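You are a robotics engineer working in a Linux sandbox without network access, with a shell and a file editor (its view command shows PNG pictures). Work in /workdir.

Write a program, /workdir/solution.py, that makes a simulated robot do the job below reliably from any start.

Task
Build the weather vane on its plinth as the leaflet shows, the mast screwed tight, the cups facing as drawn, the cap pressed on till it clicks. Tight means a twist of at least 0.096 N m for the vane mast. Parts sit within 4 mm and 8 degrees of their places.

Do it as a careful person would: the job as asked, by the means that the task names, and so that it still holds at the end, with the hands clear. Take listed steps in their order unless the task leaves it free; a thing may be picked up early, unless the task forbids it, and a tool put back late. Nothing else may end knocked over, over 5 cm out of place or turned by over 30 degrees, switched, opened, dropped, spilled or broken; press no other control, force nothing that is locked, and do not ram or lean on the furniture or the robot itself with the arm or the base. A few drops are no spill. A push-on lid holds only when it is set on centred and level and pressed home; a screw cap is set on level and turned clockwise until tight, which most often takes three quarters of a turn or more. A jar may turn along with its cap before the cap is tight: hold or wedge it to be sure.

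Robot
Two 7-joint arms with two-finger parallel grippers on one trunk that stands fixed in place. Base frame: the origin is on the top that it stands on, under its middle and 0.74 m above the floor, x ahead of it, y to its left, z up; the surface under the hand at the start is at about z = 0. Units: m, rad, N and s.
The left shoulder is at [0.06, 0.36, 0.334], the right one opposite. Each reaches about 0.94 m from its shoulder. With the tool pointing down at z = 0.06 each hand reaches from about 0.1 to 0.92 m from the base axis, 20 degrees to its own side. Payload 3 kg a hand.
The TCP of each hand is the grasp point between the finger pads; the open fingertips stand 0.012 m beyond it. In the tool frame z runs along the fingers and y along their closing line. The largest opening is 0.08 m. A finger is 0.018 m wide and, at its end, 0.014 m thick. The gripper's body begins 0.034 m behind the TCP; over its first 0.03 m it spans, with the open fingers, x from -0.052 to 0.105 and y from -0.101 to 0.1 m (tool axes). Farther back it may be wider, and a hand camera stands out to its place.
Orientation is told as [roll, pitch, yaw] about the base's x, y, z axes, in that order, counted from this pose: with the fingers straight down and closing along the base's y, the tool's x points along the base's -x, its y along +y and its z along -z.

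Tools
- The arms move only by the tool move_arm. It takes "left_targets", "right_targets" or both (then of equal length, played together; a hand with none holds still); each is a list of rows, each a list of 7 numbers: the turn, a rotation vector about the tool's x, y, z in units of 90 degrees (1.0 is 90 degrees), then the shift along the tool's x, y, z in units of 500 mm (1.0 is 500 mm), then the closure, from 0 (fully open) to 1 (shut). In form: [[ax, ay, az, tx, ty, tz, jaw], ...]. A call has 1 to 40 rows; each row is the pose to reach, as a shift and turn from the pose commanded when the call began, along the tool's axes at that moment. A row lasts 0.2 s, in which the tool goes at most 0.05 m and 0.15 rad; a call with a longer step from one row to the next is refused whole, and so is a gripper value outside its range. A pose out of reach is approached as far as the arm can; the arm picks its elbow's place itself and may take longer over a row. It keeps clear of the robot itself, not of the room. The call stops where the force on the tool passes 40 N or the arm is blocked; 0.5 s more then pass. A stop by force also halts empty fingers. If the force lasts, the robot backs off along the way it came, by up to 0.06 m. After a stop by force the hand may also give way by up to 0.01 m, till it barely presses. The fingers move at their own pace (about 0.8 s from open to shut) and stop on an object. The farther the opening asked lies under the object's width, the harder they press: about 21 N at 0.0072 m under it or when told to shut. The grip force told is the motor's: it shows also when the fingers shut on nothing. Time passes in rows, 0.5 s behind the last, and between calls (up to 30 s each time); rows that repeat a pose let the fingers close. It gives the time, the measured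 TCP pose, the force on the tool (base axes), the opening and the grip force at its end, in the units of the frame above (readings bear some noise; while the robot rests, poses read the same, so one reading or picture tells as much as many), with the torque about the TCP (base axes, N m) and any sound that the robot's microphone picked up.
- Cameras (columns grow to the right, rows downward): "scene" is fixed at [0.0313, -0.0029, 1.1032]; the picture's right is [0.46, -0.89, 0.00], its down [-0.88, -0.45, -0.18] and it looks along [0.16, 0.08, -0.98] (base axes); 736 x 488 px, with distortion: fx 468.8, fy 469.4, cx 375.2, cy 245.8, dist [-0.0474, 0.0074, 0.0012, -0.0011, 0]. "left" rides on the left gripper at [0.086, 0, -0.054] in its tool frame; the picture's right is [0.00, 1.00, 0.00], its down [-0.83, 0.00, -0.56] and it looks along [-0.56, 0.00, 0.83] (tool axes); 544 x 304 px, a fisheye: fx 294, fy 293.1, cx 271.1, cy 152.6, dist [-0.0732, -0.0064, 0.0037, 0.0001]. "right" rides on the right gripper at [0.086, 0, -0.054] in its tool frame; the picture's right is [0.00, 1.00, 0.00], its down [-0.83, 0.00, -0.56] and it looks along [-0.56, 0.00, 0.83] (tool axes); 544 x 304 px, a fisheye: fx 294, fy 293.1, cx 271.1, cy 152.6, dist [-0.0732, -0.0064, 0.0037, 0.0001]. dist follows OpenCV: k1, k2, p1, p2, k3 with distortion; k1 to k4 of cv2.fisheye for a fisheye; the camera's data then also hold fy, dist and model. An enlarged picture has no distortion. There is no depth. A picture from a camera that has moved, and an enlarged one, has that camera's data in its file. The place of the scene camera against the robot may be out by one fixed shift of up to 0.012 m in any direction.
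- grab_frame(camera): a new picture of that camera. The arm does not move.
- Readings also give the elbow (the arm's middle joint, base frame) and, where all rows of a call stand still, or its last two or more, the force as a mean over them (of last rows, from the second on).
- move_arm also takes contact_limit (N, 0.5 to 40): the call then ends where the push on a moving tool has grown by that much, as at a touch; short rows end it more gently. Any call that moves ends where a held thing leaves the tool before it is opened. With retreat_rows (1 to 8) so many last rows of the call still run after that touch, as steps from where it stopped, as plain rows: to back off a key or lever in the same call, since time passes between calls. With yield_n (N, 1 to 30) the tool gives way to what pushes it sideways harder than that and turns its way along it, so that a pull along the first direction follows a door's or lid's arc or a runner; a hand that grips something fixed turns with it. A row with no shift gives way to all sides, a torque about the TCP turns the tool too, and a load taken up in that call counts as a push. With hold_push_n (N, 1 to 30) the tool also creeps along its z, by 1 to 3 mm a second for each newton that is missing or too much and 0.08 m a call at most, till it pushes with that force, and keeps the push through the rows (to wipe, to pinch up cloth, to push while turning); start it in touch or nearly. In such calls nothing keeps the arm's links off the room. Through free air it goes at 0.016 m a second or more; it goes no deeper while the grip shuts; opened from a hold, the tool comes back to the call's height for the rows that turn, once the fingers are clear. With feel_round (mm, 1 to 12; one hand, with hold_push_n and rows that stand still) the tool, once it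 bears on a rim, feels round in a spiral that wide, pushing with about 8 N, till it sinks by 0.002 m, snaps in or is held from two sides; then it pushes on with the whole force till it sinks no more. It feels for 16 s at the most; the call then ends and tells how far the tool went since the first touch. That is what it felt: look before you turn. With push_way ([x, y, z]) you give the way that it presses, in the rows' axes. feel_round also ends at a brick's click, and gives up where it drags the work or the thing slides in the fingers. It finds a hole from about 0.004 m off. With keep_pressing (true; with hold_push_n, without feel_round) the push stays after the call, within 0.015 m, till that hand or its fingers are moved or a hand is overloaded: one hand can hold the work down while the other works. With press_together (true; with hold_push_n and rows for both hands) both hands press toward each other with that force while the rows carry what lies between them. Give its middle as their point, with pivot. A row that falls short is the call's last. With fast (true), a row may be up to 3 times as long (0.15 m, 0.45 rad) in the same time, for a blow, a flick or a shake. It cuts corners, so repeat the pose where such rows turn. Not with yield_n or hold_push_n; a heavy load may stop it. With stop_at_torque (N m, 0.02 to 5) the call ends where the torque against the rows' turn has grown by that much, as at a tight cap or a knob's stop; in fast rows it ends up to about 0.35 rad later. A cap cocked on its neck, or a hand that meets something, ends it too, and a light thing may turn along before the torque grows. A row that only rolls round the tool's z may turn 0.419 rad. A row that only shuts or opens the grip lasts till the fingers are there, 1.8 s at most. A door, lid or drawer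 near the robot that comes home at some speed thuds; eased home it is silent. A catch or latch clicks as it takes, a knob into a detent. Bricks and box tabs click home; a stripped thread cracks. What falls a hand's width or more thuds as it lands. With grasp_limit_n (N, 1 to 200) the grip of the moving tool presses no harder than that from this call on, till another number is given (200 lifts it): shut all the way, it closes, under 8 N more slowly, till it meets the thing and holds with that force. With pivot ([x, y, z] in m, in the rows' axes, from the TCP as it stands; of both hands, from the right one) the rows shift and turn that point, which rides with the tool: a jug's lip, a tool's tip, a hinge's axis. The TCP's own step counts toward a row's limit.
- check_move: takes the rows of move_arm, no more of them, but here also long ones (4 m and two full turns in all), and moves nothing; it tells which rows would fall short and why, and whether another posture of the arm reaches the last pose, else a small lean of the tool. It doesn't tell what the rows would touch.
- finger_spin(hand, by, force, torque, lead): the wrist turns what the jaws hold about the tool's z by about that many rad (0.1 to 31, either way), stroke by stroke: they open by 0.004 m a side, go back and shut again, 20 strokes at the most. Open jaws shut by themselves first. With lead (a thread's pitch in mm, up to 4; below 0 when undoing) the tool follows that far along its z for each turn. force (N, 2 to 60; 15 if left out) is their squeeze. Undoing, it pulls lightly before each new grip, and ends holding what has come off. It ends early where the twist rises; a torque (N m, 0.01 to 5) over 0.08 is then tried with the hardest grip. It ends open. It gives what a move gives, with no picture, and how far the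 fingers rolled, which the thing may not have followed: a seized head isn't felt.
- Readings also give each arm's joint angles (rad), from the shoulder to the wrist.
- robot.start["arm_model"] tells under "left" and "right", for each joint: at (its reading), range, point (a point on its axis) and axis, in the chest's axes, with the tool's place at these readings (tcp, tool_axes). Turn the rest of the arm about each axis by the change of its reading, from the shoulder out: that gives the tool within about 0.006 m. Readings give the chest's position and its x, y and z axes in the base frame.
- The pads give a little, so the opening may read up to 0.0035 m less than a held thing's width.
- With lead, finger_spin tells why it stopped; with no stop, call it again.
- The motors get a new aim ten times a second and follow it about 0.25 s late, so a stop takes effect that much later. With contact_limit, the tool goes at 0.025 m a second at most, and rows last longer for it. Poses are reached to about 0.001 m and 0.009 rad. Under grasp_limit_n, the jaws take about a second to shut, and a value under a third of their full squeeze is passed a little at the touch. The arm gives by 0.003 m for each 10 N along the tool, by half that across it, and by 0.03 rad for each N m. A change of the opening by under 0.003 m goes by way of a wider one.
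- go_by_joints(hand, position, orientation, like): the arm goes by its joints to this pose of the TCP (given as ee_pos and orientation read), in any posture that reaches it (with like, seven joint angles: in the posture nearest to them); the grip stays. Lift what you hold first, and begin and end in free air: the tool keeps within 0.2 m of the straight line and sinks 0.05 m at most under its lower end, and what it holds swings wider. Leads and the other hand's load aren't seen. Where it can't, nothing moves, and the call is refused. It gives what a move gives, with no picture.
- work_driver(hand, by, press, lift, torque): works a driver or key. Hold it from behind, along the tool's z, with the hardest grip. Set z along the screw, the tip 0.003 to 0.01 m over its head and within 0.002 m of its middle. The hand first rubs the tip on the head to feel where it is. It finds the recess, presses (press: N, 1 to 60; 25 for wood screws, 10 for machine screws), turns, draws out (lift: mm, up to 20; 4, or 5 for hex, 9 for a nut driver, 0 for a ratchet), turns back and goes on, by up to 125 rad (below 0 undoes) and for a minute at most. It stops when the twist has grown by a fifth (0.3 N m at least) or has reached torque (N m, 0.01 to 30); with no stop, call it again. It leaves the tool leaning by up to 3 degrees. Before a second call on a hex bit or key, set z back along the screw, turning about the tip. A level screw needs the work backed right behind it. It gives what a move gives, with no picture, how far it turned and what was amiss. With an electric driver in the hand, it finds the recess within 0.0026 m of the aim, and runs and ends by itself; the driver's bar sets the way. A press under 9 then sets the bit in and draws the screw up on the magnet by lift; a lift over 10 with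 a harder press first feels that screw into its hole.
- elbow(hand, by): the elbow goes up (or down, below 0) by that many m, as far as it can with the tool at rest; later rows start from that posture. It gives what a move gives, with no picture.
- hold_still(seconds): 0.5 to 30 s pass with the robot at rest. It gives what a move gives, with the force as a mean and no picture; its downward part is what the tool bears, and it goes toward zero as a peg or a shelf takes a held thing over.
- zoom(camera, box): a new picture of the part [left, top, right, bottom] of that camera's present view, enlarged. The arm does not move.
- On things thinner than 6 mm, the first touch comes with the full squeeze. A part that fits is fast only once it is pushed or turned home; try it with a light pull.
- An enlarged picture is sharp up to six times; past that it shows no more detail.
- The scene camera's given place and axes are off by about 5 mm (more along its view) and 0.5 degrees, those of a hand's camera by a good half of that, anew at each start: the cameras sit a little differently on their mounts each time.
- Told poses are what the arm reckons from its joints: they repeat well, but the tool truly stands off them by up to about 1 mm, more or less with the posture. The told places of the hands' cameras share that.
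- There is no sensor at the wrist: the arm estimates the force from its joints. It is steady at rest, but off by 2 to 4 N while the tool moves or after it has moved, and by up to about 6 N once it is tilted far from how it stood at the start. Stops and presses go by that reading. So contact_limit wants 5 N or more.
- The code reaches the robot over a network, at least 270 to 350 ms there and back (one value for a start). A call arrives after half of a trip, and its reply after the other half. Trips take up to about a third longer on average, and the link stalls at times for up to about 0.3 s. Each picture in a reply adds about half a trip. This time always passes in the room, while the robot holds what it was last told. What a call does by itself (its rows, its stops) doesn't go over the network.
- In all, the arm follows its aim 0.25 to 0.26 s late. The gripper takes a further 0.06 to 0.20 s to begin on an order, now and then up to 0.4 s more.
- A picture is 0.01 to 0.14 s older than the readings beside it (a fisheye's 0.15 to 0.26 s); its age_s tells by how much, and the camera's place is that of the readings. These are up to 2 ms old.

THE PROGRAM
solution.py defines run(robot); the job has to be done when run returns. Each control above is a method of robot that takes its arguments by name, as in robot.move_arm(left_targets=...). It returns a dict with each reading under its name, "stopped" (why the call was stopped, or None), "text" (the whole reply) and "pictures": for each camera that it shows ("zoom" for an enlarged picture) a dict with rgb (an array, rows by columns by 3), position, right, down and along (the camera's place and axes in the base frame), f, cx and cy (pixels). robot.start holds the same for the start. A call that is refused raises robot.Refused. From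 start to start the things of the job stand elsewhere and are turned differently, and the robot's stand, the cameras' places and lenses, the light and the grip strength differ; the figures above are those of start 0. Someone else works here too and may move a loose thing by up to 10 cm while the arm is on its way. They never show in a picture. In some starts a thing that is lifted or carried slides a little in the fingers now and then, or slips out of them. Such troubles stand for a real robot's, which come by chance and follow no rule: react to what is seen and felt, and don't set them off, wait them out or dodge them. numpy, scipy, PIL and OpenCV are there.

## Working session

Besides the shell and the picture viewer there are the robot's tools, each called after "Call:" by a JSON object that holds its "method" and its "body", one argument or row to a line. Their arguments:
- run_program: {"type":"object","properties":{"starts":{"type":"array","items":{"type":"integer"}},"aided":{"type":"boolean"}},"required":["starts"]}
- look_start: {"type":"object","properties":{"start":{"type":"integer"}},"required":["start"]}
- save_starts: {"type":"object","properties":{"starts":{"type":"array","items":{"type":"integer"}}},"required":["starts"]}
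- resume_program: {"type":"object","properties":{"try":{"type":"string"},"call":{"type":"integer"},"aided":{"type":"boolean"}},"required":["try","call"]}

Start 0 reads:
clock: 0.0
left_ee_pos: [0.5044, 0.4434, 0.2692]
left_orientation: [0.0, 0.0, 0.0]
left_wrist_force: [0.0, 0.0, 0.0]
left_moment: [0.0, 0.0, 0.0]
left_opening: 0.08
left_gripper_force: 0.1
left_joint angles: [-0.209, -0.202, 0.024, 2.471, 0.005, 0.873, -0.19]
left_elbow: [0.077, 0.3619, 0.6602]
right_ee_pos: [0.5322, -0.0279, 0.2664]
right_orientation: [0.0, 0.0, 0.002]
right_wrist_force: [0.0, 0.0, 0.0]
right_moment: [0.0, 0.0, 0.0]
right_opening: 0.08
right_gripper_force: 0.2
right_joint angles: [0.536, 0.157, 0.08, 2.047, -0.016, 0.939, 0.623]
right_elbow: [0.1691, -0.2881, 0.633]
chest position: [0.0, 0.0001, 0.3339]
chest axes: [[1.0, 0.0, 0.0], [0.0, 1.0, 0.0], [0.0, 0.0, 1.0]]
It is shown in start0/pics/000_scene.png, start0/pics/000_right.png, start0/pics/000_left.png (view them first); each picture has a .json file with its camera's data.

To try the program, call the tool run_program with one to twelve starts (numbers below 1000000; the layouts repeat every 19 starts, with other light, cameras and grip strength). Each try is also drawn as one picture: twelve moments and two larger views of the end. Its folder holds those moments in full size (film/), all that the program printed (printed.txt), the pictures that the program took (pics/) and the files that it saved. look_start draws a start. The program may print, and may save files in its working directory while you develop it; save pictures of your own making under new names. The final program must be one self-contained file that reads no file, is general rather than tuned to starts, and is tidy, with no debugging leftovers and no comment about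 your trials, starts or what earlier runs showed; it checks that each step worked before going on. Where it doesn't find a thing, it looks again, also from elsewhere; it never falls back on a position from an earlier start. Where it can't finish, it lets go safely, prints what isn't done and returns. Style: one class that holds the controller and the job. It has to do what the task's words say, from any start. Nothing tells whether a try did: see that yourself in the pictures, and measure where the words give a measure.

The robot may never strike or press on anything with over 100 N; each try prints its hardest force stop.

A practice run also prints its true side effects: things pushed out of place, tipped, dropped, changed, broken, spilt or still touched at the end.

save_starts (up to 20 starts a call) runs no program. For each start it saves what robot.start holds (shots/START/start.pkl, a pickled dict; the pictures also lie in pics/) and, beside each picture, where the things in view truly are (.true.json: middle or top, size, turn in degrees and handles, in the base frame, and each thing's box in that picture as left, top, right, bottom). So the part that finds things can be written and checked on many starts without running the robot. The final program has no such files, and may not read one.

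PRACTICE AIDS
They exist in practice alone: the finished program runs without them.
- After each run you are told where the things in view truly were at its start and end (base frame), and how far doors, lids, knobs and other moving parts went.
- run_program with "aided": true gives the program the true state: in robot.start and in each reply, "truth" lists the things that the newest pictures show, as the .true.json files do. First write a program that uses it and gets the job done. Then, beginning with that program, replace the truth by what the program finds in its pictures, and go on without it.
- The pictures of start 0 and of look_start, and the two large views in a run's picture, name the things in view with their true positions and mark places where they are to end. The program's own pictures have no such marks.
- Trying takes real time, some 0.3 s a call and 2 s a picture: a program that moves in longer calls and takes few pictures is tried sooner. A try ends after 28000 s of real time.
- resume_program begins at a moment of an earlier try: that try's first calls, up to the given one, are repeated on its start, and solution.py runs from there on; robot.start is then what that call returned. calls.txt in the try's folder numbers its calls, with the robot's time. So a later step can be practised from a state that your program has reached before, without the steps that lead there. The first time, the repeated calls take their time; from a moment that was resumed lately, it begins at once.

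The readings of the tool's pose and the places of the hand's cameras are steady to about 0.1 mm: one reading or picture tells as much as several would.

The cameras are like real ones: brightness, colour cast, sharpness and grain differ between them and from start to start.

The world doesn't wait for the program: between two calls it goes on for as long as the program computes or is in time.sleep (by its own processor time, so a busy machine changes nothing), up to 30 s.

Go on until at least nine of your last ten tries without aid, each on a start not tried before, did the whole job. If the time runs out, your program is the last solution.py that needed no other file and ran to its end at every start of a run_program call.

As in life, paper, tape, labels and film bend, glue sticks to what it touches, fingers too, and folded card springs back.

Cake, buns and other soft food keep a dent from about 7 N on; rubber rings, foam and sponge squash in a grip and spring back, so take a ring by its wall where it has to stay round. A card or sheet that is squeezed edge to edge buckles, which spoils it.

```bash
cd /workdir; ls -laR . | head -50; cat start0/pics/*.json; nproc; free -g; python3 -V
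```

```text
.:
total 16
drwxr-xr-x  4 agent agent 4096 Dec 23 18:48 .
drwxr-xr-x 22 root  root  4096 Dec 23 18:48 ..
drwxr-xr-x  2 agent agent 4096 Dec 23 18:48 pics
drwxr-xr-x  3 agent agent 4096 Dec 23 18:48 start0

./pics:
total 8
drwxr-xr-x 2 agent agent 4096 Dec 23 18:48 .
drwxr-xr-x 4 agent agent 4096 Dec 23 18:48 ..

./start0:
total 12
drwxr-xr-x 3 agent agent 4096 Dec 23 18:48 .
drwxr-xr-x 4 agent agent 4096 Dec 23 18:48 ..
drwxr-xr-x 2 agent agent 4096 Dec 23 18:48 pics

./start0/pics:
total 956
drwxr-xr-x 2 agent agent   4096 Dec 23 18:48 .
drwxr-xr-x 3 agent agent   4096 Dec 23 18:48 ..
-rw-r--r-- 1 agent agent    272 Jan  1  1970 000_left.json
-rw-r--r-- 1 agent agent 252865 Jan  1  1970 000_left.png
-rw-r--r-- 1 agent agent    274 Jan  1  1970 000_right.json
-rw-r--r-- 1 agent agent 252157 Jan  1  1970 000_right.png
-rw-r--r-- 1 agent agent    278 Jan  1  1970 000_scene.json
-rw-r--r-- 1 agent agent 448408 Jan  1  1970 000_scene.png
{"position": [0.4179, 0.4426, 0.323], "right": [-0.0014, 1.0, -0.0006], "down": [0.8272, 0.0015, 0.5618], "along": [0.5618, 0.0003, -0.8272], "f": 294.0, "cx": 271.1, "cy": 152.6, "fy": 293.1, "dist": [-0.0732, -0.0064, 0.0037, 0.0001], "model": "fisheye", "age_s": 0.241}{"position": [0.4456, -0.0282, 0.3206], "right": [-0.0019, 1.0, -0.0006], "down": [0.8266, 0.0019, 0.5628], "along": [0.5628, 0.0007, -0.8266], "f": 294.0, "cx": 271.1, "cy": 152.6, "fy": 293.1, "dist": [-0.0732, -0.0064, 0.0037, 0.0001], "model": "fisheye", "age_s": 0.181}{"position": [0.0313, -0.0029, 1.1032], "right": [0.4569, -0.8895, 0.0], "down": [-0.8751, -0.4495, -0.1792], "along": [0.1594, 0.0819, -0.9838], "f": 468.8, "cx": 375.2, "cy": 245.8, "fy": 469.4, "dist": [-0.0474, 0.0074, 0.0012, -0.0011, 0], "model": "radial", "age_s": 0.099}2
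               total        used        free      shared  buff/cache   available
Mem:               3           0           3           0           0           3
Swap:              0           0           0
Python 3.13.15
```

View /workdir/start0/pics/000_scene.png

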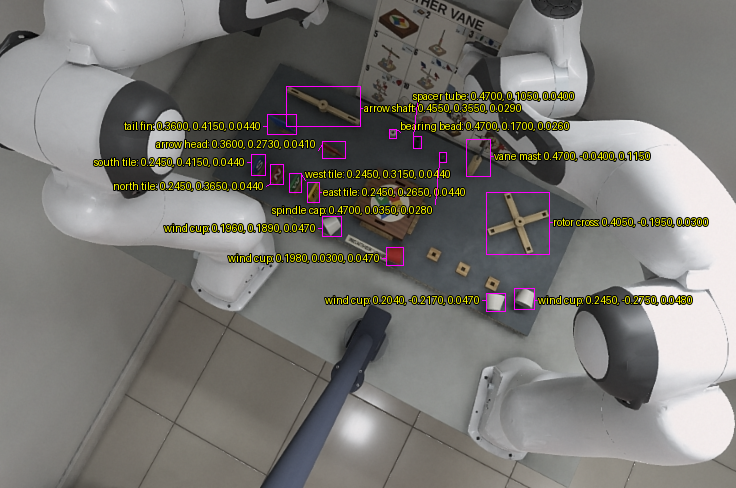

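View /workdir/start0/pics/000_right.png

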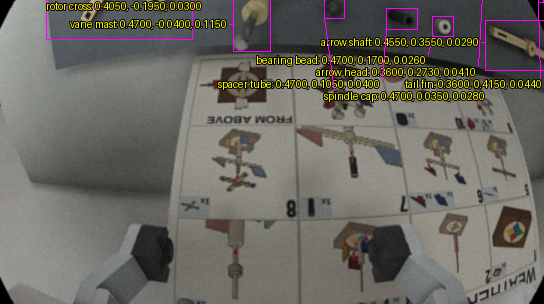

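View /workdir/start0/pics/000_left.png

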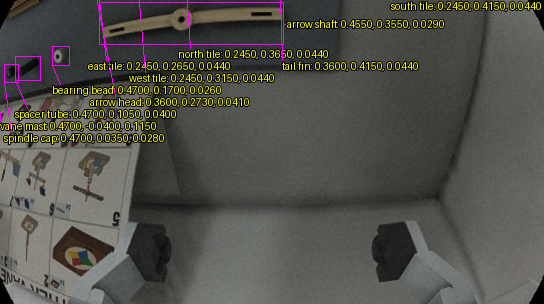

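Call:
{"method": "save_starts", "body": {
  "starts": [0,1,2,3,4,5,6,7,8,9,10,11,12,13,14,15,16,17,18]
}}

```text
shots/0: start.pkl, pics/000_scene.true.json, pics/000_right.true.json, pics/000_left.true.json
shots/1: start.pkl, pics/000_scene.true.json, pics/000_right.true.json, pics/000_left.true.json
shots/2: start.pkl, pics/000_scene.true.json, pics/000_right.true.json, pics/000_left.true.json
shots/3: start.pkl, pics/000_scene.true.json, pics/000_right.true.json, pics/000_left.true.json
shots/4: start.pkl, pics/000_scene.true.json, pics/000_right.true.json, pics/000_left.true.json
shots/5: start.pkl, pics/000_scene.true.json, pics/000_right.true.json, pics/000_left.true.json
shots/6: start.pkl, pics/000_scene.true.json, pics/000_right.true.json, pics/000_left.true.json
shots/7: start.pkl, pics/000_scene.true.json, pics/000_right.true.json, pics/000_left.true.json
shots/8: start.pkl, pics/000_scene.true.json, pics/000_right.true.json, pics/000_left.true.json
shots/9: start.pkl, pics/000_scene.true.json, pics/000_right.true.json, pics/000_left.true.json
shots/10: start.pkl, pics/000_scene.true.json, pics/000_right.true.json, pics/000_left.true.json
shots/11: start.pkl, pics/000_scene.true.json, pics/000_right.true.json, pics/000_left.true.json
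shots/12: start.pkl, pics/000_scene.true.json, pics/000_right.true.json, pics/000_left.true.json
shots/13: start.pkl, pics/000_scene.true.json, pics/000_right.true.json, pics/000_left.true.json
shots/14: start.pkl, pics/000_scene.true.json, pics/000_right.true.json, pics/000_left.true.json
shots/15: start.pkl, pics/000_scene.true.json, pics/000_right.true.json, pics/000_left.true.json
shots/16: start.pkl, pics/000_scene.true.json, pics/000_right.true.json, pics/000_left.true.json
shots/17: start.pkl, pics/000_scene.true.json, pics/000_right.true.json, pics/000_left.true.json
shots/18: start.pkl, pics/000_scene.true.json, pics/000_right.true.json, pics/000_left.true.json
```

```bash
cd /workdir; ls -R shots/0; cat shots/0/pics/000_scene.true.json; echo; python3 -c "
import pickle
d=pickle.load(open('shots/0/start.pkl','rb'))
for k,v in d.items():
    if k=='pictures':
        for c,p in v.items(): print(c,{a:(b if a!='rgb' else b.shape) for a,b in p.items()})
    else: print(k,repr(v))
"
```

```text
shots/0:
pics
start.pkl

shots/0/pics:
000_left.json
000_left.png
000_left.true.json
000_right.json
000_right.png
000_right.true.json
000_scene.json
000_scene.png
000_scene.true.json
{"time_s": 0.0, "things": [{"name": "north tile", "centre": [0.245, 0.365, 0.044], "size": [0.04, 0.006, 0.047], "yaw": 0.0, "tilt": 0, "foot_top_z": [0.02, 0.067], "box": [270, 164, 283, 184]}, {"name": "east tile", "centre": [0.245, 0.265, 0.044], "size": [0.04, 0.006, 0.047], "yaw": 0.0, "tilt": 0, "foot_top_z": [0.02, 0.067], "box": [307, 182, 319, 202]}, {"name": "south tile", "centre": [0.245, 0.415, 0.044], "size": [0.04, 0.006, 0.047], "yaw": 0.0, "tilt": 0, "foot_top_z": [0.02, 0.067], "box": [251, 154, 265, 175]}, {"name": "west tile", "centre": [0.245, 0.315, 0.044], "size": [0.04, 0.006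, 0.047], "yaw": 0.0, "tilt": 0, "foot_top_z": [0.02, 0.067], "box": [289, 173, 301, 192]}, {"name": "bearing bead", "centre": [0.47, 0.17, 0.026], "size": [0.018, 0.018, 0.014], "yaw": -90.0, "tilt": 0, "foot_top_z": [0.019, 0.033], "box": [389, 129, 396, 138]}, {"name": "arrow shaft", "centre": [0.455, 0.355, 0.029], "size": [0.2, 0.023, 0.02], "yaw": -90.0, "tilt": 0, "foot_top_z": [0.019, 0.039], "box": [286, 86, 360, 126]}, {"name": "arrow head", "centre": [0.36, 0.273, 0.041], "size": [0.06, 0.004, 0.042], "yaw": -90.0, "tilt": 0, "foot_top_z": [0.02, 0.062], "box": [322, 141, 345, 158]}, {"name": "tail fin", "centre": [0.36, 0.415, 0.044], "size": [0.071, 0.004, 0.048], "yaw": -90.0, "tilt": 0, "foot_top_z": [0.02, 0.068], "box": [267, 114, 296, 134]}, {"name": "spacer tube", "centre": [0.47, 0.105, 0.04], "size": [0.014, 0.014, 0.042], "yaw": -90.0, "tilt": 0, "foot_top_z": [0.019, 0.061], "box": [413, 136, 421, 148]}, {"name": "rotor cross", "centre": [0.405, -0.195, 0.03], "size": [0.152, 0.152, 0.022], "yaw": -45.0, "tilt": 0, "foot_top_z": [0.019, 0.041], "box": [486, 192, 549, 254]}, {"name": "wind cup", "centre": [0.198, 0.03, 0.047], "size": [0.042, 0.033, 0.055], "yaw": 19.0, "tilt": 0, "foot_top_z": [0.019, 0.074], "box": [386, 247, 403, 265]}, {"name": "wind cup", "centre": [0.196, 0.189, 0.047], "size": [0.042, 0.033, 0.055], "yaw": -122.0, "tilt": 0, "foot_top_z": [0.019, 0.074], "box": [322, 216, 341, 236]}, {"name": "wind cup", "centre": [0.204, -0.217, 0.047], "size": [0.042, 0.033, 0.055], "yaw": 107.0, "tilt": 0, "foot_top_z": [0.019, 0.074], "box": [486, 293, 505, 311]}, {"name": "wind cup", "centre": [0.245, -0.275, 0.048], "size": [0.042, 0.033, 0.055], "yaw": -90.0, "tilt": 0, "foot_top_z": [0.02, 0.075], "box": [514, 288, 534, 309]}, {"name":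 "vane mast", "centre": [0.47, -0.04, 0.115], "size": [0.02, 0.02, 0.192], "yaw": -90.0, "tilt": 0, "foot_top_z": [0.019, 0.211], "box": [466, 139, 490, 176]}, {"name": "spindle cap", "centre": [0.47, 0.035, 0.028], "size": [0.018, 0.018, 0.018], "yaw": -90.0, "tilt": 0, "foot_top_z": [0.019, 0.037], "box": [439, 152, 446, 162]}]}
stopped None
text 'clock: 0.0\nleft_ee_pos: [0.5044, 0.4434, 0.2692]\nleft_orientation: [0.0, 0.0, 0.0]\nleft_wrist_force: [0.0, 0.0, 0.0]\nleft_moment: [0.0, 0.0, 0.0]\nleft_opening: 0.08\nleft_gripper_force: 0.1\nleft_joint angles: [-0.209, -0.202, 0.024, 2.471, 0.005, 0.873, -0.19]\nleft_elbow: [0.077, 0.3619, 0.6602]\nright_ee_pos: [0.5322, -0.0279, 0.2664]\nright_orientation: [0.0, 0.0, 0.002]\nright_wrist_force: [0.0, 0.0, 0.0]\nright_moment: [0.0, 0.0, 0.0]\nright_opening: 0.08\nright_gripper_force: 0.2\nright_joint angles: [0.536, 0.157, 0.08, 2.047, -0.016, 0.939, 0.623]\nright_elbow: [0.1691, -0.2881, 0.633]\nchest position: [0.0, 0.0001, 0.3339]\nchest axes: [[1.0, 0.0, 0.0], [0.0, 1.0, 0.0], [0.0, 0.0, 1.0]]'
clock 0.0
left_ee_pos [0.5044, 0.4434, 0.2692]
left_orientation [0.0, 0.0, 0.0]
left_wrist_force [0.0, 0.0, 0.0]
left_moment [0.0, 0.0, 0.0]
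left_opening 0.08
left_gripper_force 0.1
left_joint angles [-0.209, -0.202, 0.024, 2.471, 0.005, 0.873, -0.19]
left_elbow [0.077, 0.3619, 0.6602]
right_ee_pos [0.5322, -0.0279, 0.2664]
right_orientation [0.0, 0.0, 0.002]
right_wrist_force [0.0, 0.0, 0.0]
right_moment [0.0, 0.0, 0.0]
right_opening 0.08
right_gripper_force 0.2
right_joint angles [0.536, 0.157, 0.08, 2.047, -0.016, 0.939, 0.623]
right_elbow [0.1691, -0.2881, 0.633]
chest position [0.0, 0.0001, 0.3339]
chest axes [[1.0, 0.0, 0.0], [0.0, 1.0, 0.0], [0.0, 0.0, 1.0]]
scene {'position': array([ 0.0313, -0.0029,  1.1032]), 'right': array([ 0.4569, -0.8895,  0.    ]), 'down': array([-0.8751, -0.4495, -0.1792]), 'along': array([ 0.1594,  0.0819, -0.9838]), 'f': 468.8, 'cx': 375.2, 'cy': 245.8, 'fy': 469.4, 'dist': array([-0.0474,  0.0074,  0.0012, -0.0011,  0.    ]), 'model': 'radial', 'age_s': 0.099, 'rgb': (488, 736, 3)}
right {'position': array([ 0.4456, -0.0282,  0.3206]), 'right': array([-1.9e-03,  1.0e+00, -6.0e-04]), 'down': array([0.8266, 0.0019, 0.5628]), 'along': array([ 5.628e-01,  7.000e-04, -8.266e-01]), 'f': 294.0, 'cx': 271.1, 'cy': 152.6, 'fy': 293.1, 'dist': array([-0.0732, -0.0064,  0.0037,  0.0001]), 'model': 'fisheye', 'age_s': 0.181, 'rgb': (304, 544, 3)}
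left {'position': array([0.4179, 0.4426, 0.323 ]), 'right': array([-1.4e-03,  1.0e+00, -6.0e-04]), 'down': array([0.8272, 0.0015, 0.5618]), 'along': array([ 5.618e-01,  3.000e-04, -8.272e-01]), 'f': 294.0, 'cx': 271.1, 'cy': 152.6, 'fy': 293.1, 'dist': array([-0.0732, -0.0064,  0.0037,  0.0001]), 'model': 'fisheye', 'age_s': 0.241, 'rgb': (304, 544, 3)}
arm_model {'left': {'at': [-0.20961, -0.20246, 0.02374, 2.47208, 0.00593, 0.87266, -0.18989], 'range': [[-2.86234, 2.86234], [-1.72788, 1.72788], [-2.86234, 2.86234], [0.10472, 3.03687], [-2.86234, 2.86234], [-0.57596, 3.12414], [-3.64774, 2.07694]], 'point': [[0.06, 0.36, 0.0], [0.06, 0.36, 0.0], [-0.0022, 0.3468, 0.3096], [0.0773, 0.3617, 0.3262], [0.4182, 0.4268, 0.1423], [0.4182, 0.4268, 0.1423], [0.5045, 0.4434, 0.0352]], 'axis': [[0.0, 0.0, -1.0], [-0.208, 0.9781, 0.0], [0.1967, 0.0418, -0.9796], [-0.1852, 0.9827, 0.0048], [-0.7518, -0.1448, 0.6433], [-0.189, 0.982, 0.0002], [0.0007, 0.0, 1.0]], 'slides': [False, False, False, False, False, False, False], 'tcp': [0.5044, 0.4434, -0.0648], 'tool_axes': [[-1.0, -0.0002, 0.0007], [-0.0002, 1.0, 0.0], [-0.0007, 0.0, -1.0]]}, 'right': {'at': [0.53651, 0.15621, 0.07941, 2.0464, -0.01553, 0.93916, 0.62291], 'range': [[-2.86234, 2.86234], [-1.72788, 1.72788], [-2.86234, 2.86234], [0.10472, 3.03687], [-2.86234, 2.86234], [-0.57596, 3.12414], [-3.64774, 2.07694]], 'point': [[0.06, -0.36, 0.0], [0.06, -0.36, 0.0], [0.1023, -0.3349, 0.3122], [0.1687, -0.2877, 0.2994], [0.4606, -0.0792, 0.1393], [0.4606, -0.0792, 0.1393], [0.532, -0.0278, 0.0324]], 'axis': [[0.0, 0.0, 1.0], [-0.5111, 0.8595, 0.0], [0.1337, 0.0795, 0.9878], [-0.5768, 0.8168, 0.0123], [0.6551, 0.4716, -0.5902], [-0.5843, 0.8115, -0.0002], [0.0004, 0.0001, -1.0]], 'slides': [False, False, False, False, False, False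, False], 'tcp': [0.5321, -0.0278, -0.0676], 'tool_axes': [[-1.0, -0.001, -0.0004], [-0.001, 1.0, 0.0001], [0.0004, 0.0001, -1.0]]}}
```

```bash
cd /workdir; pip list 2>/dev/null; which gcc g++ cc clang
```

```text
which: no gcc in (/usr/local/sbin:/usr/local/bin:/usr/sbin:/usr/bin:/sbin:/bin)
which: no g++ in (/usr/local/sbin:/usr/local/bin:/usr/sbin:/usr/bin:/sbin:/bin)
which: no cc in (/usr/local/sbin:/usr/local/bin:/usr/sbin:/usr/bin:/sbin:/bin)
which: no clang in (/usr/local/sbin:/usr/local/bin:/usr/sbin:/usr/bin:/sbin:/bin)
```

```bash
cd /workdir; python3 -c "
import json
for s in range(19):
    d=json.load(open(f'shots/{s}/pics/000_scene.true.json'))
    print('---',s)
    for t in d['things']: print('  ',t['name'],t['centre'],t['size'],t['yaw'],t['tilt'])
" | head -180
python3 -c "
import numpy, scipy, cv2, PIL; print(numpy.__version__, scipy.__version__, cv2.__version__, PIL.__version__)
import importlib
for m in ['matplotlib','skimage','sklearn','numba','mujoco','torch']:
    print(m, importlib.util.find_spec(m) is not None)
"
python3 -c "
from PIL import Image
ims=[Image.open(f'/workdir/shots/{s}/pics/000_scene.png') for s in range(19)]
for k in range(0,19,6):
    W=Image.new('RGB',(736*2,488*3))
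    for i,im in enumerate(ims[k:k+6]): W.paste(im,((i%2)*736,(i//2)*488))
    W.save(f'/tmp/m{k}.png')
"
```

```text
--- 0
   north tile [0.245, 0.365, 0.044] [0.04, 0.006, 0.047] 0.0 0
   east tile [0.245, 0.265, 0.044] [0.04, 0.006, 0.047] 0.0 0
   south tile [0.245, 0.415, 0.044] [0.04, 0.006, 0.047] 0.0 0
   west tile [0.245, 0.315, 0.044] [0.04, 0.006, 0.047] 0.0 0
   bearing bead [0.47, 0.17, 0.026] [0.018, 0.018, 0.014] -90.0 0
   arrow shaft [0.455, 0.355, 0.029] [0.2, 0.023, 0.02] -90.0 0
   arrow head [0.36, 0.273, 0.041] [0.06, 0.004, 0.042] -90.0 0
   tail fin [0.36, 0.415, 0.044] [0.071, 0.004, 0.048] -90.0 0
   spacer tube [0.47, 0.105, 0.04] [0.014, 0.014, 0.042] -90.0 0
   rotor cross [0.405, -0.195, 0.03] [0.152, 0.152, 0.022] -45.0 0
   wind cup [0.198, 0.03, 0.047] [0.042, 0.033, 0.055] 19.0 0
   wind cup [0.196, 0.189, 0.047] [0.042, 0.033, 0.055] -122.0 0
   wind cup [0.204, -0.217, 0.047] [0.042, 0.033, 0.055] 107.0 0
   wind cup [0.245, -0.275, 0.048] [0.042, 0.033, 0.055] -90.0 0
   vane mast [0.47, -0.04, 0.115] [0.02, 0.02, 0.192] -90.0 0
   spindle cap [0.47, 0.035, 0.028] [0.018, 0.018, 0.018] -90.0 0
--- 1
   north tile [0.245, 0.165, 0.044] [0.04, 0.006, 0.047] 0.0 0
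   east tile [0.245, 0.065, 0.044] [0.04, 0.006, 0.047] 0.0 0
   south tile [0.245, 0.215, 0.044] [0.04, 0.006, 0.047] 0.0 0
   west tile [0.245, 0.115, 0.044] [0.04, 0.006, 0.047] 0.0 0
   bearing bead [0.47, -0.03, 0.026] [0.018, 0.018, 0.014] -90.0 0
   arrow shaft [0.455, 0.155, 0.029] [0.2, 0.023, 0.02] -90.0 0
   arrow head [0.36, 0.073, 0.041] [0.06, 0.004, 0.042] -90.0 0
   tail fin [0.36, 0.215, 0.044] [0.071, 0.004, 0.048] -90.0 0
   spacer tube [0.47, -0.095, 0.04] [0.014, 0.014, 0.042] -90.0 0
   rotor cross [0.405, -0.395, 0.03] [0.152, 0.152, 0.022] -45.0 0
   wind cup [0.307, -0.207, 0.047] [0.042, 0.033, 0.055] -7.0 0
   wind cup [0.207, -0.313, 0.047] [0.042, 0.033, 0.055] 176.0 0
   wind cup [0.396, -0.246, 0.047] [0.042, 0.033, 0.055] 154.0 0
   wind cup [0.195, -0.479, 0.047] [0.042, 0.033, 0.055] -62.0 0
   vane mast [0.47, -0.24, 0.115] [0.02, 0.02, 0.192] -90.0 0
   spindle cap [0.47, -0.165, 0.028] [0.018, 0.018, 0.018] -90.0 0
--- 2
   north tile [0.245, 0.315, 0.044] [0.04, 0.006, 0.047] 0.0 0
   east tile [0.245, 0.215, 0.044] [0.04, 0.006, 0.047] 0.0 0
   south tile [0.245, 0.365, 0.044] [0.04, 0.006, 0.047] 0.0 0
   west tile [0.245, 0.265, 0.044] [0.04, 0.006, 0.047] 0.0 0
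   bearing bead [0.47, 0.12, 0.026] [0.018, 0.018, 0.014] -90.0 0
   arrow shaft [0.455, 0.305, 0.029] [0.2, 0.023, 0.02] -90.0 0
   arrow head [0.36, 0.223, 0.041] [0.06, 0.004, 0.042] -90.0 0
   tail fin [0.36, 0.365, 0.044] [0.071, 0.004, 0.048] -90.0 0
   spacer tube [0.47, 0.055, 0.04] [0.014, 0.014, 0.042] -90.0 0
   rotor cross [0.405, -0.245, 0.03] [0.152, 0.152, 0.022] -45.0 0
   wind cup [0.216, -0.284, 0.047] [0.042, 0.033, 0.055] 38.0 0
   wind cup [0.201, 0.005, 0.047] [0.042, 0.033, 0.055] 158.0 0
   wind cup [0.28, 0.155, 0.047] [0.042, 0.033, 0.055] -54.0 0
   wind cup [0.232, -0.36, 0.047] [0.042, 0.033, 0.055] 88.0 0
   vane mast [0.47, -0.09, 0.115] [0.02, 0.02, 0.192] -90.0 0
   spindle cap [0.47, -0.015, 0.028] [0.018, 0.018, 0.018] -90.0 0
--- 3
   north tile [0.245, 0.265, 0.044] [0.04, 0.006, 0.047] 0.0 0
   east tile [0.245, 0.165, 0.044] [0.04, 0.006, 0.047] 0.0 0
   south tile [0.245, 0.315, 0.044] [0.04, 0.006, 0.047] 0.0 0
   west tile [0.245, 0.215, 0.044] [0.04, 0.006, 0.047] 0.0 0
   bearing bead [0.47, 0.07, 0.026] [0.018, 0.018, 0.014] -90.0 0
   arrow shaft [0.455, 0.255, 0.029] [0.2, 0.023, 0.02] -90.0 0
   arrow head [0.36, 0.173, 0.041] [0.06, 0.004, 0.042] -90.0 0
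   tail fin [0.36, 0.315, 0.044] [0.071, 0.004, 0.048] -90.0 0
   spacer tube [0.47, 0.005, 0.04] [0.014, 0.014, 0.042] -90.0 0
   rotor cross [0.405, -0.295, 0.03] [0.152, 0.152, 0.022] -45.0 0
   wind cup [0.426, -0.115, 0.047] [0.042, 0.033, 0.055] 89.0 0
   wind cup [0.417, 0.014, 0.047] [0.042, 0.033, 0.055] -42.0 0
   wind cup [0.206, -0.235, 0.047] [0.042, 0.033, 0.055] -79.0 0
   wind cup [0.217, -0.406, 0.047] [0.042, 0.033, 0.055] 170.0 0
   vane mast [0.47, -0.14, 0.115] [0.02, 0.02, 0.192] -90.0 0
   spindle cap [0.47, -0.065, 0.028] [0.018, 0.018, 0.018] -90.0 0
--- 4
   north tile [0.245, 0.265, 0.044] [0.04, 0.006, 0.047] 0.0 0
   east tile [0.245, 0.165, 0.044] [0.04, 0.006, 0.047] 0.0 0
   south tile [0.245, 0.315, 0.044] [0.04, 0.006, 0.047] 0.0 0
   west tile [0.245, 0.215, 0.044] [0.04, 0.006, 0.047] 0.0 0
   bearing bead [0.47, 0.07, 0.026] [0.018, 0.018, 0.014] -90.0 0
   arrow shaft [0.455, 0.255, 0.029] [0.2, 0.023, 0.02] -90.0 0
   arrow head [0.36, 0.173, 0.041] [0.06, 0.004, 0.042] -90.0 0
   tail fin [0.36, 0.314, 0.044] [0.071, 0.004, 0.048] -90.0 0
   spacer tube [0.47, 0.005, 0.04] [0.014, 0.014, 0.042] -90.0 0
   rotor cross [0.405, -0.295, 0.03] [0.152, 0.152, 0.022] -45.0 0
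   wind cup [0.256, -0.263, 0.047] [0.042, 0.033, 0.055] 61.0 0
   wind cup [0.416, -0.069, 0.047] [0.042, 0.033, 0.055] 64.0 0
   wind cup [0.385, -0.148, 0.047] [0.042, 0.033, 0.055] -138.0 0
   wind cup [0.263, -0.335, 0.033] [0.042, 0.033, 0.055] -7.0 69
   vane mast [0.47, -0.14, 0.115] [0.02, 0.02, 0.192] -90.0 0
   spindle cap [0.47, -0.065, 0.028] [0.018, 0.018, 0.018] -90.0 0
--- 5
   north tile [0.245, 0.265, 0.044] [0.04, 0.006, 0.047] 0.0 0
   east tile [0.245, 0.165, 0.044] [0.04, 0.006, 0.047] 0.0 0
   south tile [0.245, 0.315, 0.044] [0.04, 0.006, 0.047] 0.0 0
   west tile [0.245, 0.215, 0.044] [0.04, 0.006, 0.047] 0.0 0
   bearing bead [0.47, 0.07, 0.026] [0.018, 0.018, 0.014] -90.0 0
   arrow shaft [0.455, 0.255, 0.029] [0.2, 0.023, 0.02] -90.0 0
   arrow head [0.36, 0.173, 0.041] [0.06, 0.004, 0.042] -90.0 0
   tail fin [0.36, 0.315, 0.044] [0.071, 0.004, 0.048] -90.0 0
   spacer tube [0.47, 0.005, 0.04] [0.014, 0.014, 0.042] -90.0 0
   rotor cross [0.405, -0.295, 0.03] [0.152, 0.152, 0.022] -45.0 0
   wind cup [0.189, -0.252, 0.047] [0.042, 0.033, 0.055] 93.0 0
   wind cup [0.21, -0.15, 0.047] [0.042, 0.033, 0.055] -113.0 0
   wind cup [0.318, -0.133, 0.047] [0.042, 0.033, 0.055] 156.0 0
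   wind cup [0.304, -0.374, 0.035] [0.042, 0.033, 0.055] -73.0 90
   vane mast [0.47, -0.14, 0.115] [0.02, 0.02, 0.192] -90.0 0
   spindle cap [0.47, -0.065, 0.028] [0.018, 0.018, 0.018] -90.0 0
--- 6
   north tile [0.245, 0.265, 0.044] [0.04, 0.006, 0.047] 0.0 0
   east tile [0.245, 0.165, 0.044] [0.04, 0.006, 0.047] 0.0 0
   south tile [0.245, 0.315, 0.044] [0.04, 0.006, 0.047] 0.0 0
   west tile [0.245, 0.215, 0.044] [0.04, 0.006, 0.047] 0.0 0
   bearing bead [0.47, 0.07, 0.026] [0.018, 0.018, 0.014] -90.0 0
   arrow shaft [0.455, 0.255, 0.029] [0.2, 0.023, 0.02] -90.0 0
   arrow head [0.36, 0.173, 0.041] [0.06, 0.004, 0.042] -90.0 0
   tail fin [0.36, 0.315, 0.044] [0.071, 0.004, 0.048] -90.0 0
   spacer tube [0.47, 0.005, 0.04] [0.014, 0.014, 0.042] -90.0 0
   rotor cross [0.405, -0.295, 0.03] [0.152, 0.152, 0.022] -45.0 0
   wind cup [0.248, -0.328, 0.047] [0.042, 0.033, 0.055] -149.0 0
   wind cup [0.408, -0.122, 0.047] [0.042, 0.033, 0.055] 49.0 0
   wind cup [0.204, -0.197, 0.047] [0.042, 0.033, 0.055] -68.0 0
   vane mast [0.47, -0.14, 0.115] [0.02, 0.02, 0.192] -90.0 0
   spindle cap [0.47, -0.065, 0.028] [0.018, 0.018, 0.018] -90.0 0
   weather vane leaflet [0.625, -0.005, 0.133] [0.42, 0.193, 0.265] -90.0 0
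--- 7
   north tile [0.245, 0.265, 0.044] [0.04, 0.006, 0.047] 0.0 0
   east tile [0.245, 0.165, 0.044] [0.04, 0.006, 0.047] 0.0 0
   south tile [0.245, 0.315, 0.044] [0.04, 0.006, 0.047] 0.0 0
   west tile [0.245, 0.215, 0.044] [0.04, 0.006, 0.047] 0.0 0
   bearing bead [0.47, 0.07, 0.026] [0.018, 0.018, 0.014] -90.0 0
   arrow shaft [0.455, 0.255, 0.029] [0.2, 0.023, 0.02] -90.0 0
   arrow head [0.36, 0.173, 0.041] [0.06, 0.004, 0.042] -90.0 0
   tail fin [0.36, 0.315, 0.044] [0.071, 0.004, 0.048] -90.0 0
   spacer tube [0.47, 0.005, 0.04] [0.014, 0.014, 0.042] -90.0 0
   rotor cross [0.405, -0.295, 0.03] [0.152, 0.152, 0.022] -45.0 0
   wind cup [0.193, -0.256, 0.047] [0.042, 0.033, 0.055] -121.0 0
   wind cup [0.344, -0.118, 0.047] [0.042, 0.033, 0.055] 93.0 0
   wind cup [0.243, -0.188, 0.047] [0.042, 0.033, 0.055] 71.0 0
   wind cup [0.2, -0.345, 0.047] [0.042, 0.033, 0.055] 21.0 0
   vane mast [0.47, -0.14, 0.115] [0.02, 0.02, 0.192] -90.0 0
   spindle cap [0.47, -0.065, 0.028] [0.018, 0.018, 0.018] -90.0 0
--- 8
   north tile [0.245, 0.265, 0.044] [0.04, 0.006, 0.047] 0.0 0
   east tile [0.245, 0.165, 0.044] [0.04, 0.006, 0.047] 0.0 0
   south tile [0.245, 0.315, 0.044] [0.04, 0.006, 0.047] 0.0 0
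   west tile [0.245, 0.215, 0.044] [0.04, 0.006, 0.047] 0.0 0
   bearing bead [0.47, 0.07, 0.026] [0.018, 0.018, 0.014] -90.0 0
   arrow shaft [0.455, 0.255, 0.029] [0.2, 0.023, 0.02] -90.0 0
   arrow head [0.36, 0.173, 0.041] [0.06, 0.004, 0.042] -90.0 0
   tail fin [0.36, 0.315, 0.044] [0.071, 0.004, 0.048] -90.0 0
   spacer tube [0.47, 0.005, 0.04] [0.014, 0.014, 0.042] -90.0 0
   rotor cross [0.405, -0.295, 0.03] [0.152, 0.152, 0.022] -45.0 0
   wind cup [0.209, -0.126, 0.047] [0.042, 0.033, 0.055] 38.0 0
   wind cup [0.421, 0.008, 0.047] [0.042, 0.033, 0.055] -35.0 0
   wind cup [0.416, -0.08, 0.047] [0.042, 0.033, 0.055] 114.0 0
   wind cup [0.209, -0.274, 0.047] [0.042, 0.033, 0.055] -50.0 0
   vane mast [0.47, -0.14, 0.115] [0.02, 0.02, 0.192] -90.0 0
   spindle cap [0.47, -0.065, 0.028] [0.018, 0.018, 0.018] -90.0 0
--- 9
   north tile [0.245, 0.215, 0.044] [0.04, 0.006, 0.047] 0.0 0
   east tile [0.245, 0.115, 0.044] [0.04, 0.006, 0.047] 0.0 0
   south tile [0.245, 0.265, 0.044] [0.04, 0.006, 0.047] 0.0 0
   west tile [0.245, 0.165, 0.044] [0.04, 0.006, 0.047] 0.0 0
   bearing bead [0.47, 0.02, 0.026] [0.018, 0.018, 0.014] -90.0 0
   arrow shaft [0.455, 0.205, 0.029] [0.2, 0.023, 0.02] -90.0 0
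   arrow head [0.36, 0.123, 0.041] [0.06, 0.004, 0.042] -90.0 0
   tail fin [0.36, 0.265, 0.044] [0.071, 0.004, 0.048] -90.0 0
   spacer tube [0.47, -0.045, 0.04] [0.014, 0.014, 0.042] -90.0 0
   rotor cross [0.405, -0.345, 0.03] [0.152, 0.152, 0.022] -45.0 0
   wind cup [0.245, -0.35, 0.048] [0.042, 0.033, 0.055] -90.0 0
   wind cup [0.349, -0.183, 0.047] [0.042, 0.033, 0.055] 3.0 0
   wind cup [0.207, -0.044, 0.047] [0.042, 0.033, 0.055] 83.0 0
   wind cup [0.208, -0.448, 0.047] [0.042, 0.033, 0.055] 45.0 0
   vane mast [0.47, -0.19, 0.115] [0.02, 0.02, 0.192] -90.0 0
   spindle cap [0.47, -0.115, 0.028] [0.018, 0.018, 0.018] -90.0 0
--- 10
   north tile [0.245, 0.265, 0.044] [0.04, 0.006, 0.047] 0.0 0
   east tile [0.245, 0.165, 0.044] [0.04, 0.006, 0.047] 0.0 0
   south tile [0.245, 0.315, 0.044] [0.04, 0.006, 0.047] 0.0 0
   west tile [0.245, 0.215, 0.044] [0.04, 0.006, 0.047] 0.0 0
   bearing bead [0.47, 0.07, 0.026] [0.018, 0.018, 0.014] -90.0 0
   arrow shaft [0.455, 0.255, 0.029] [0.2, 0.023, 0.02] -90.0 0
   arrow head [0.36, 0.173, 0.041] [0.06, 0.004, 0.042] -90.0 0
   tail fin [0.36, 0.315, 0.044] [0.071, 0.004, 0.048] -90.0 0
   spacer tube [0.47, 0.005, 0.04] [0.014, 0.014, 0.042] -90.0 0
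2.3.5 1.16.1 4.12.0 12.3.0
matplotlib False
skimage False
sklearn False
numba False
mujoco True
torch FalseException ignored on flushing sys.stdout:
BrokenPipeError: [Errno 32] Broken pipe
```

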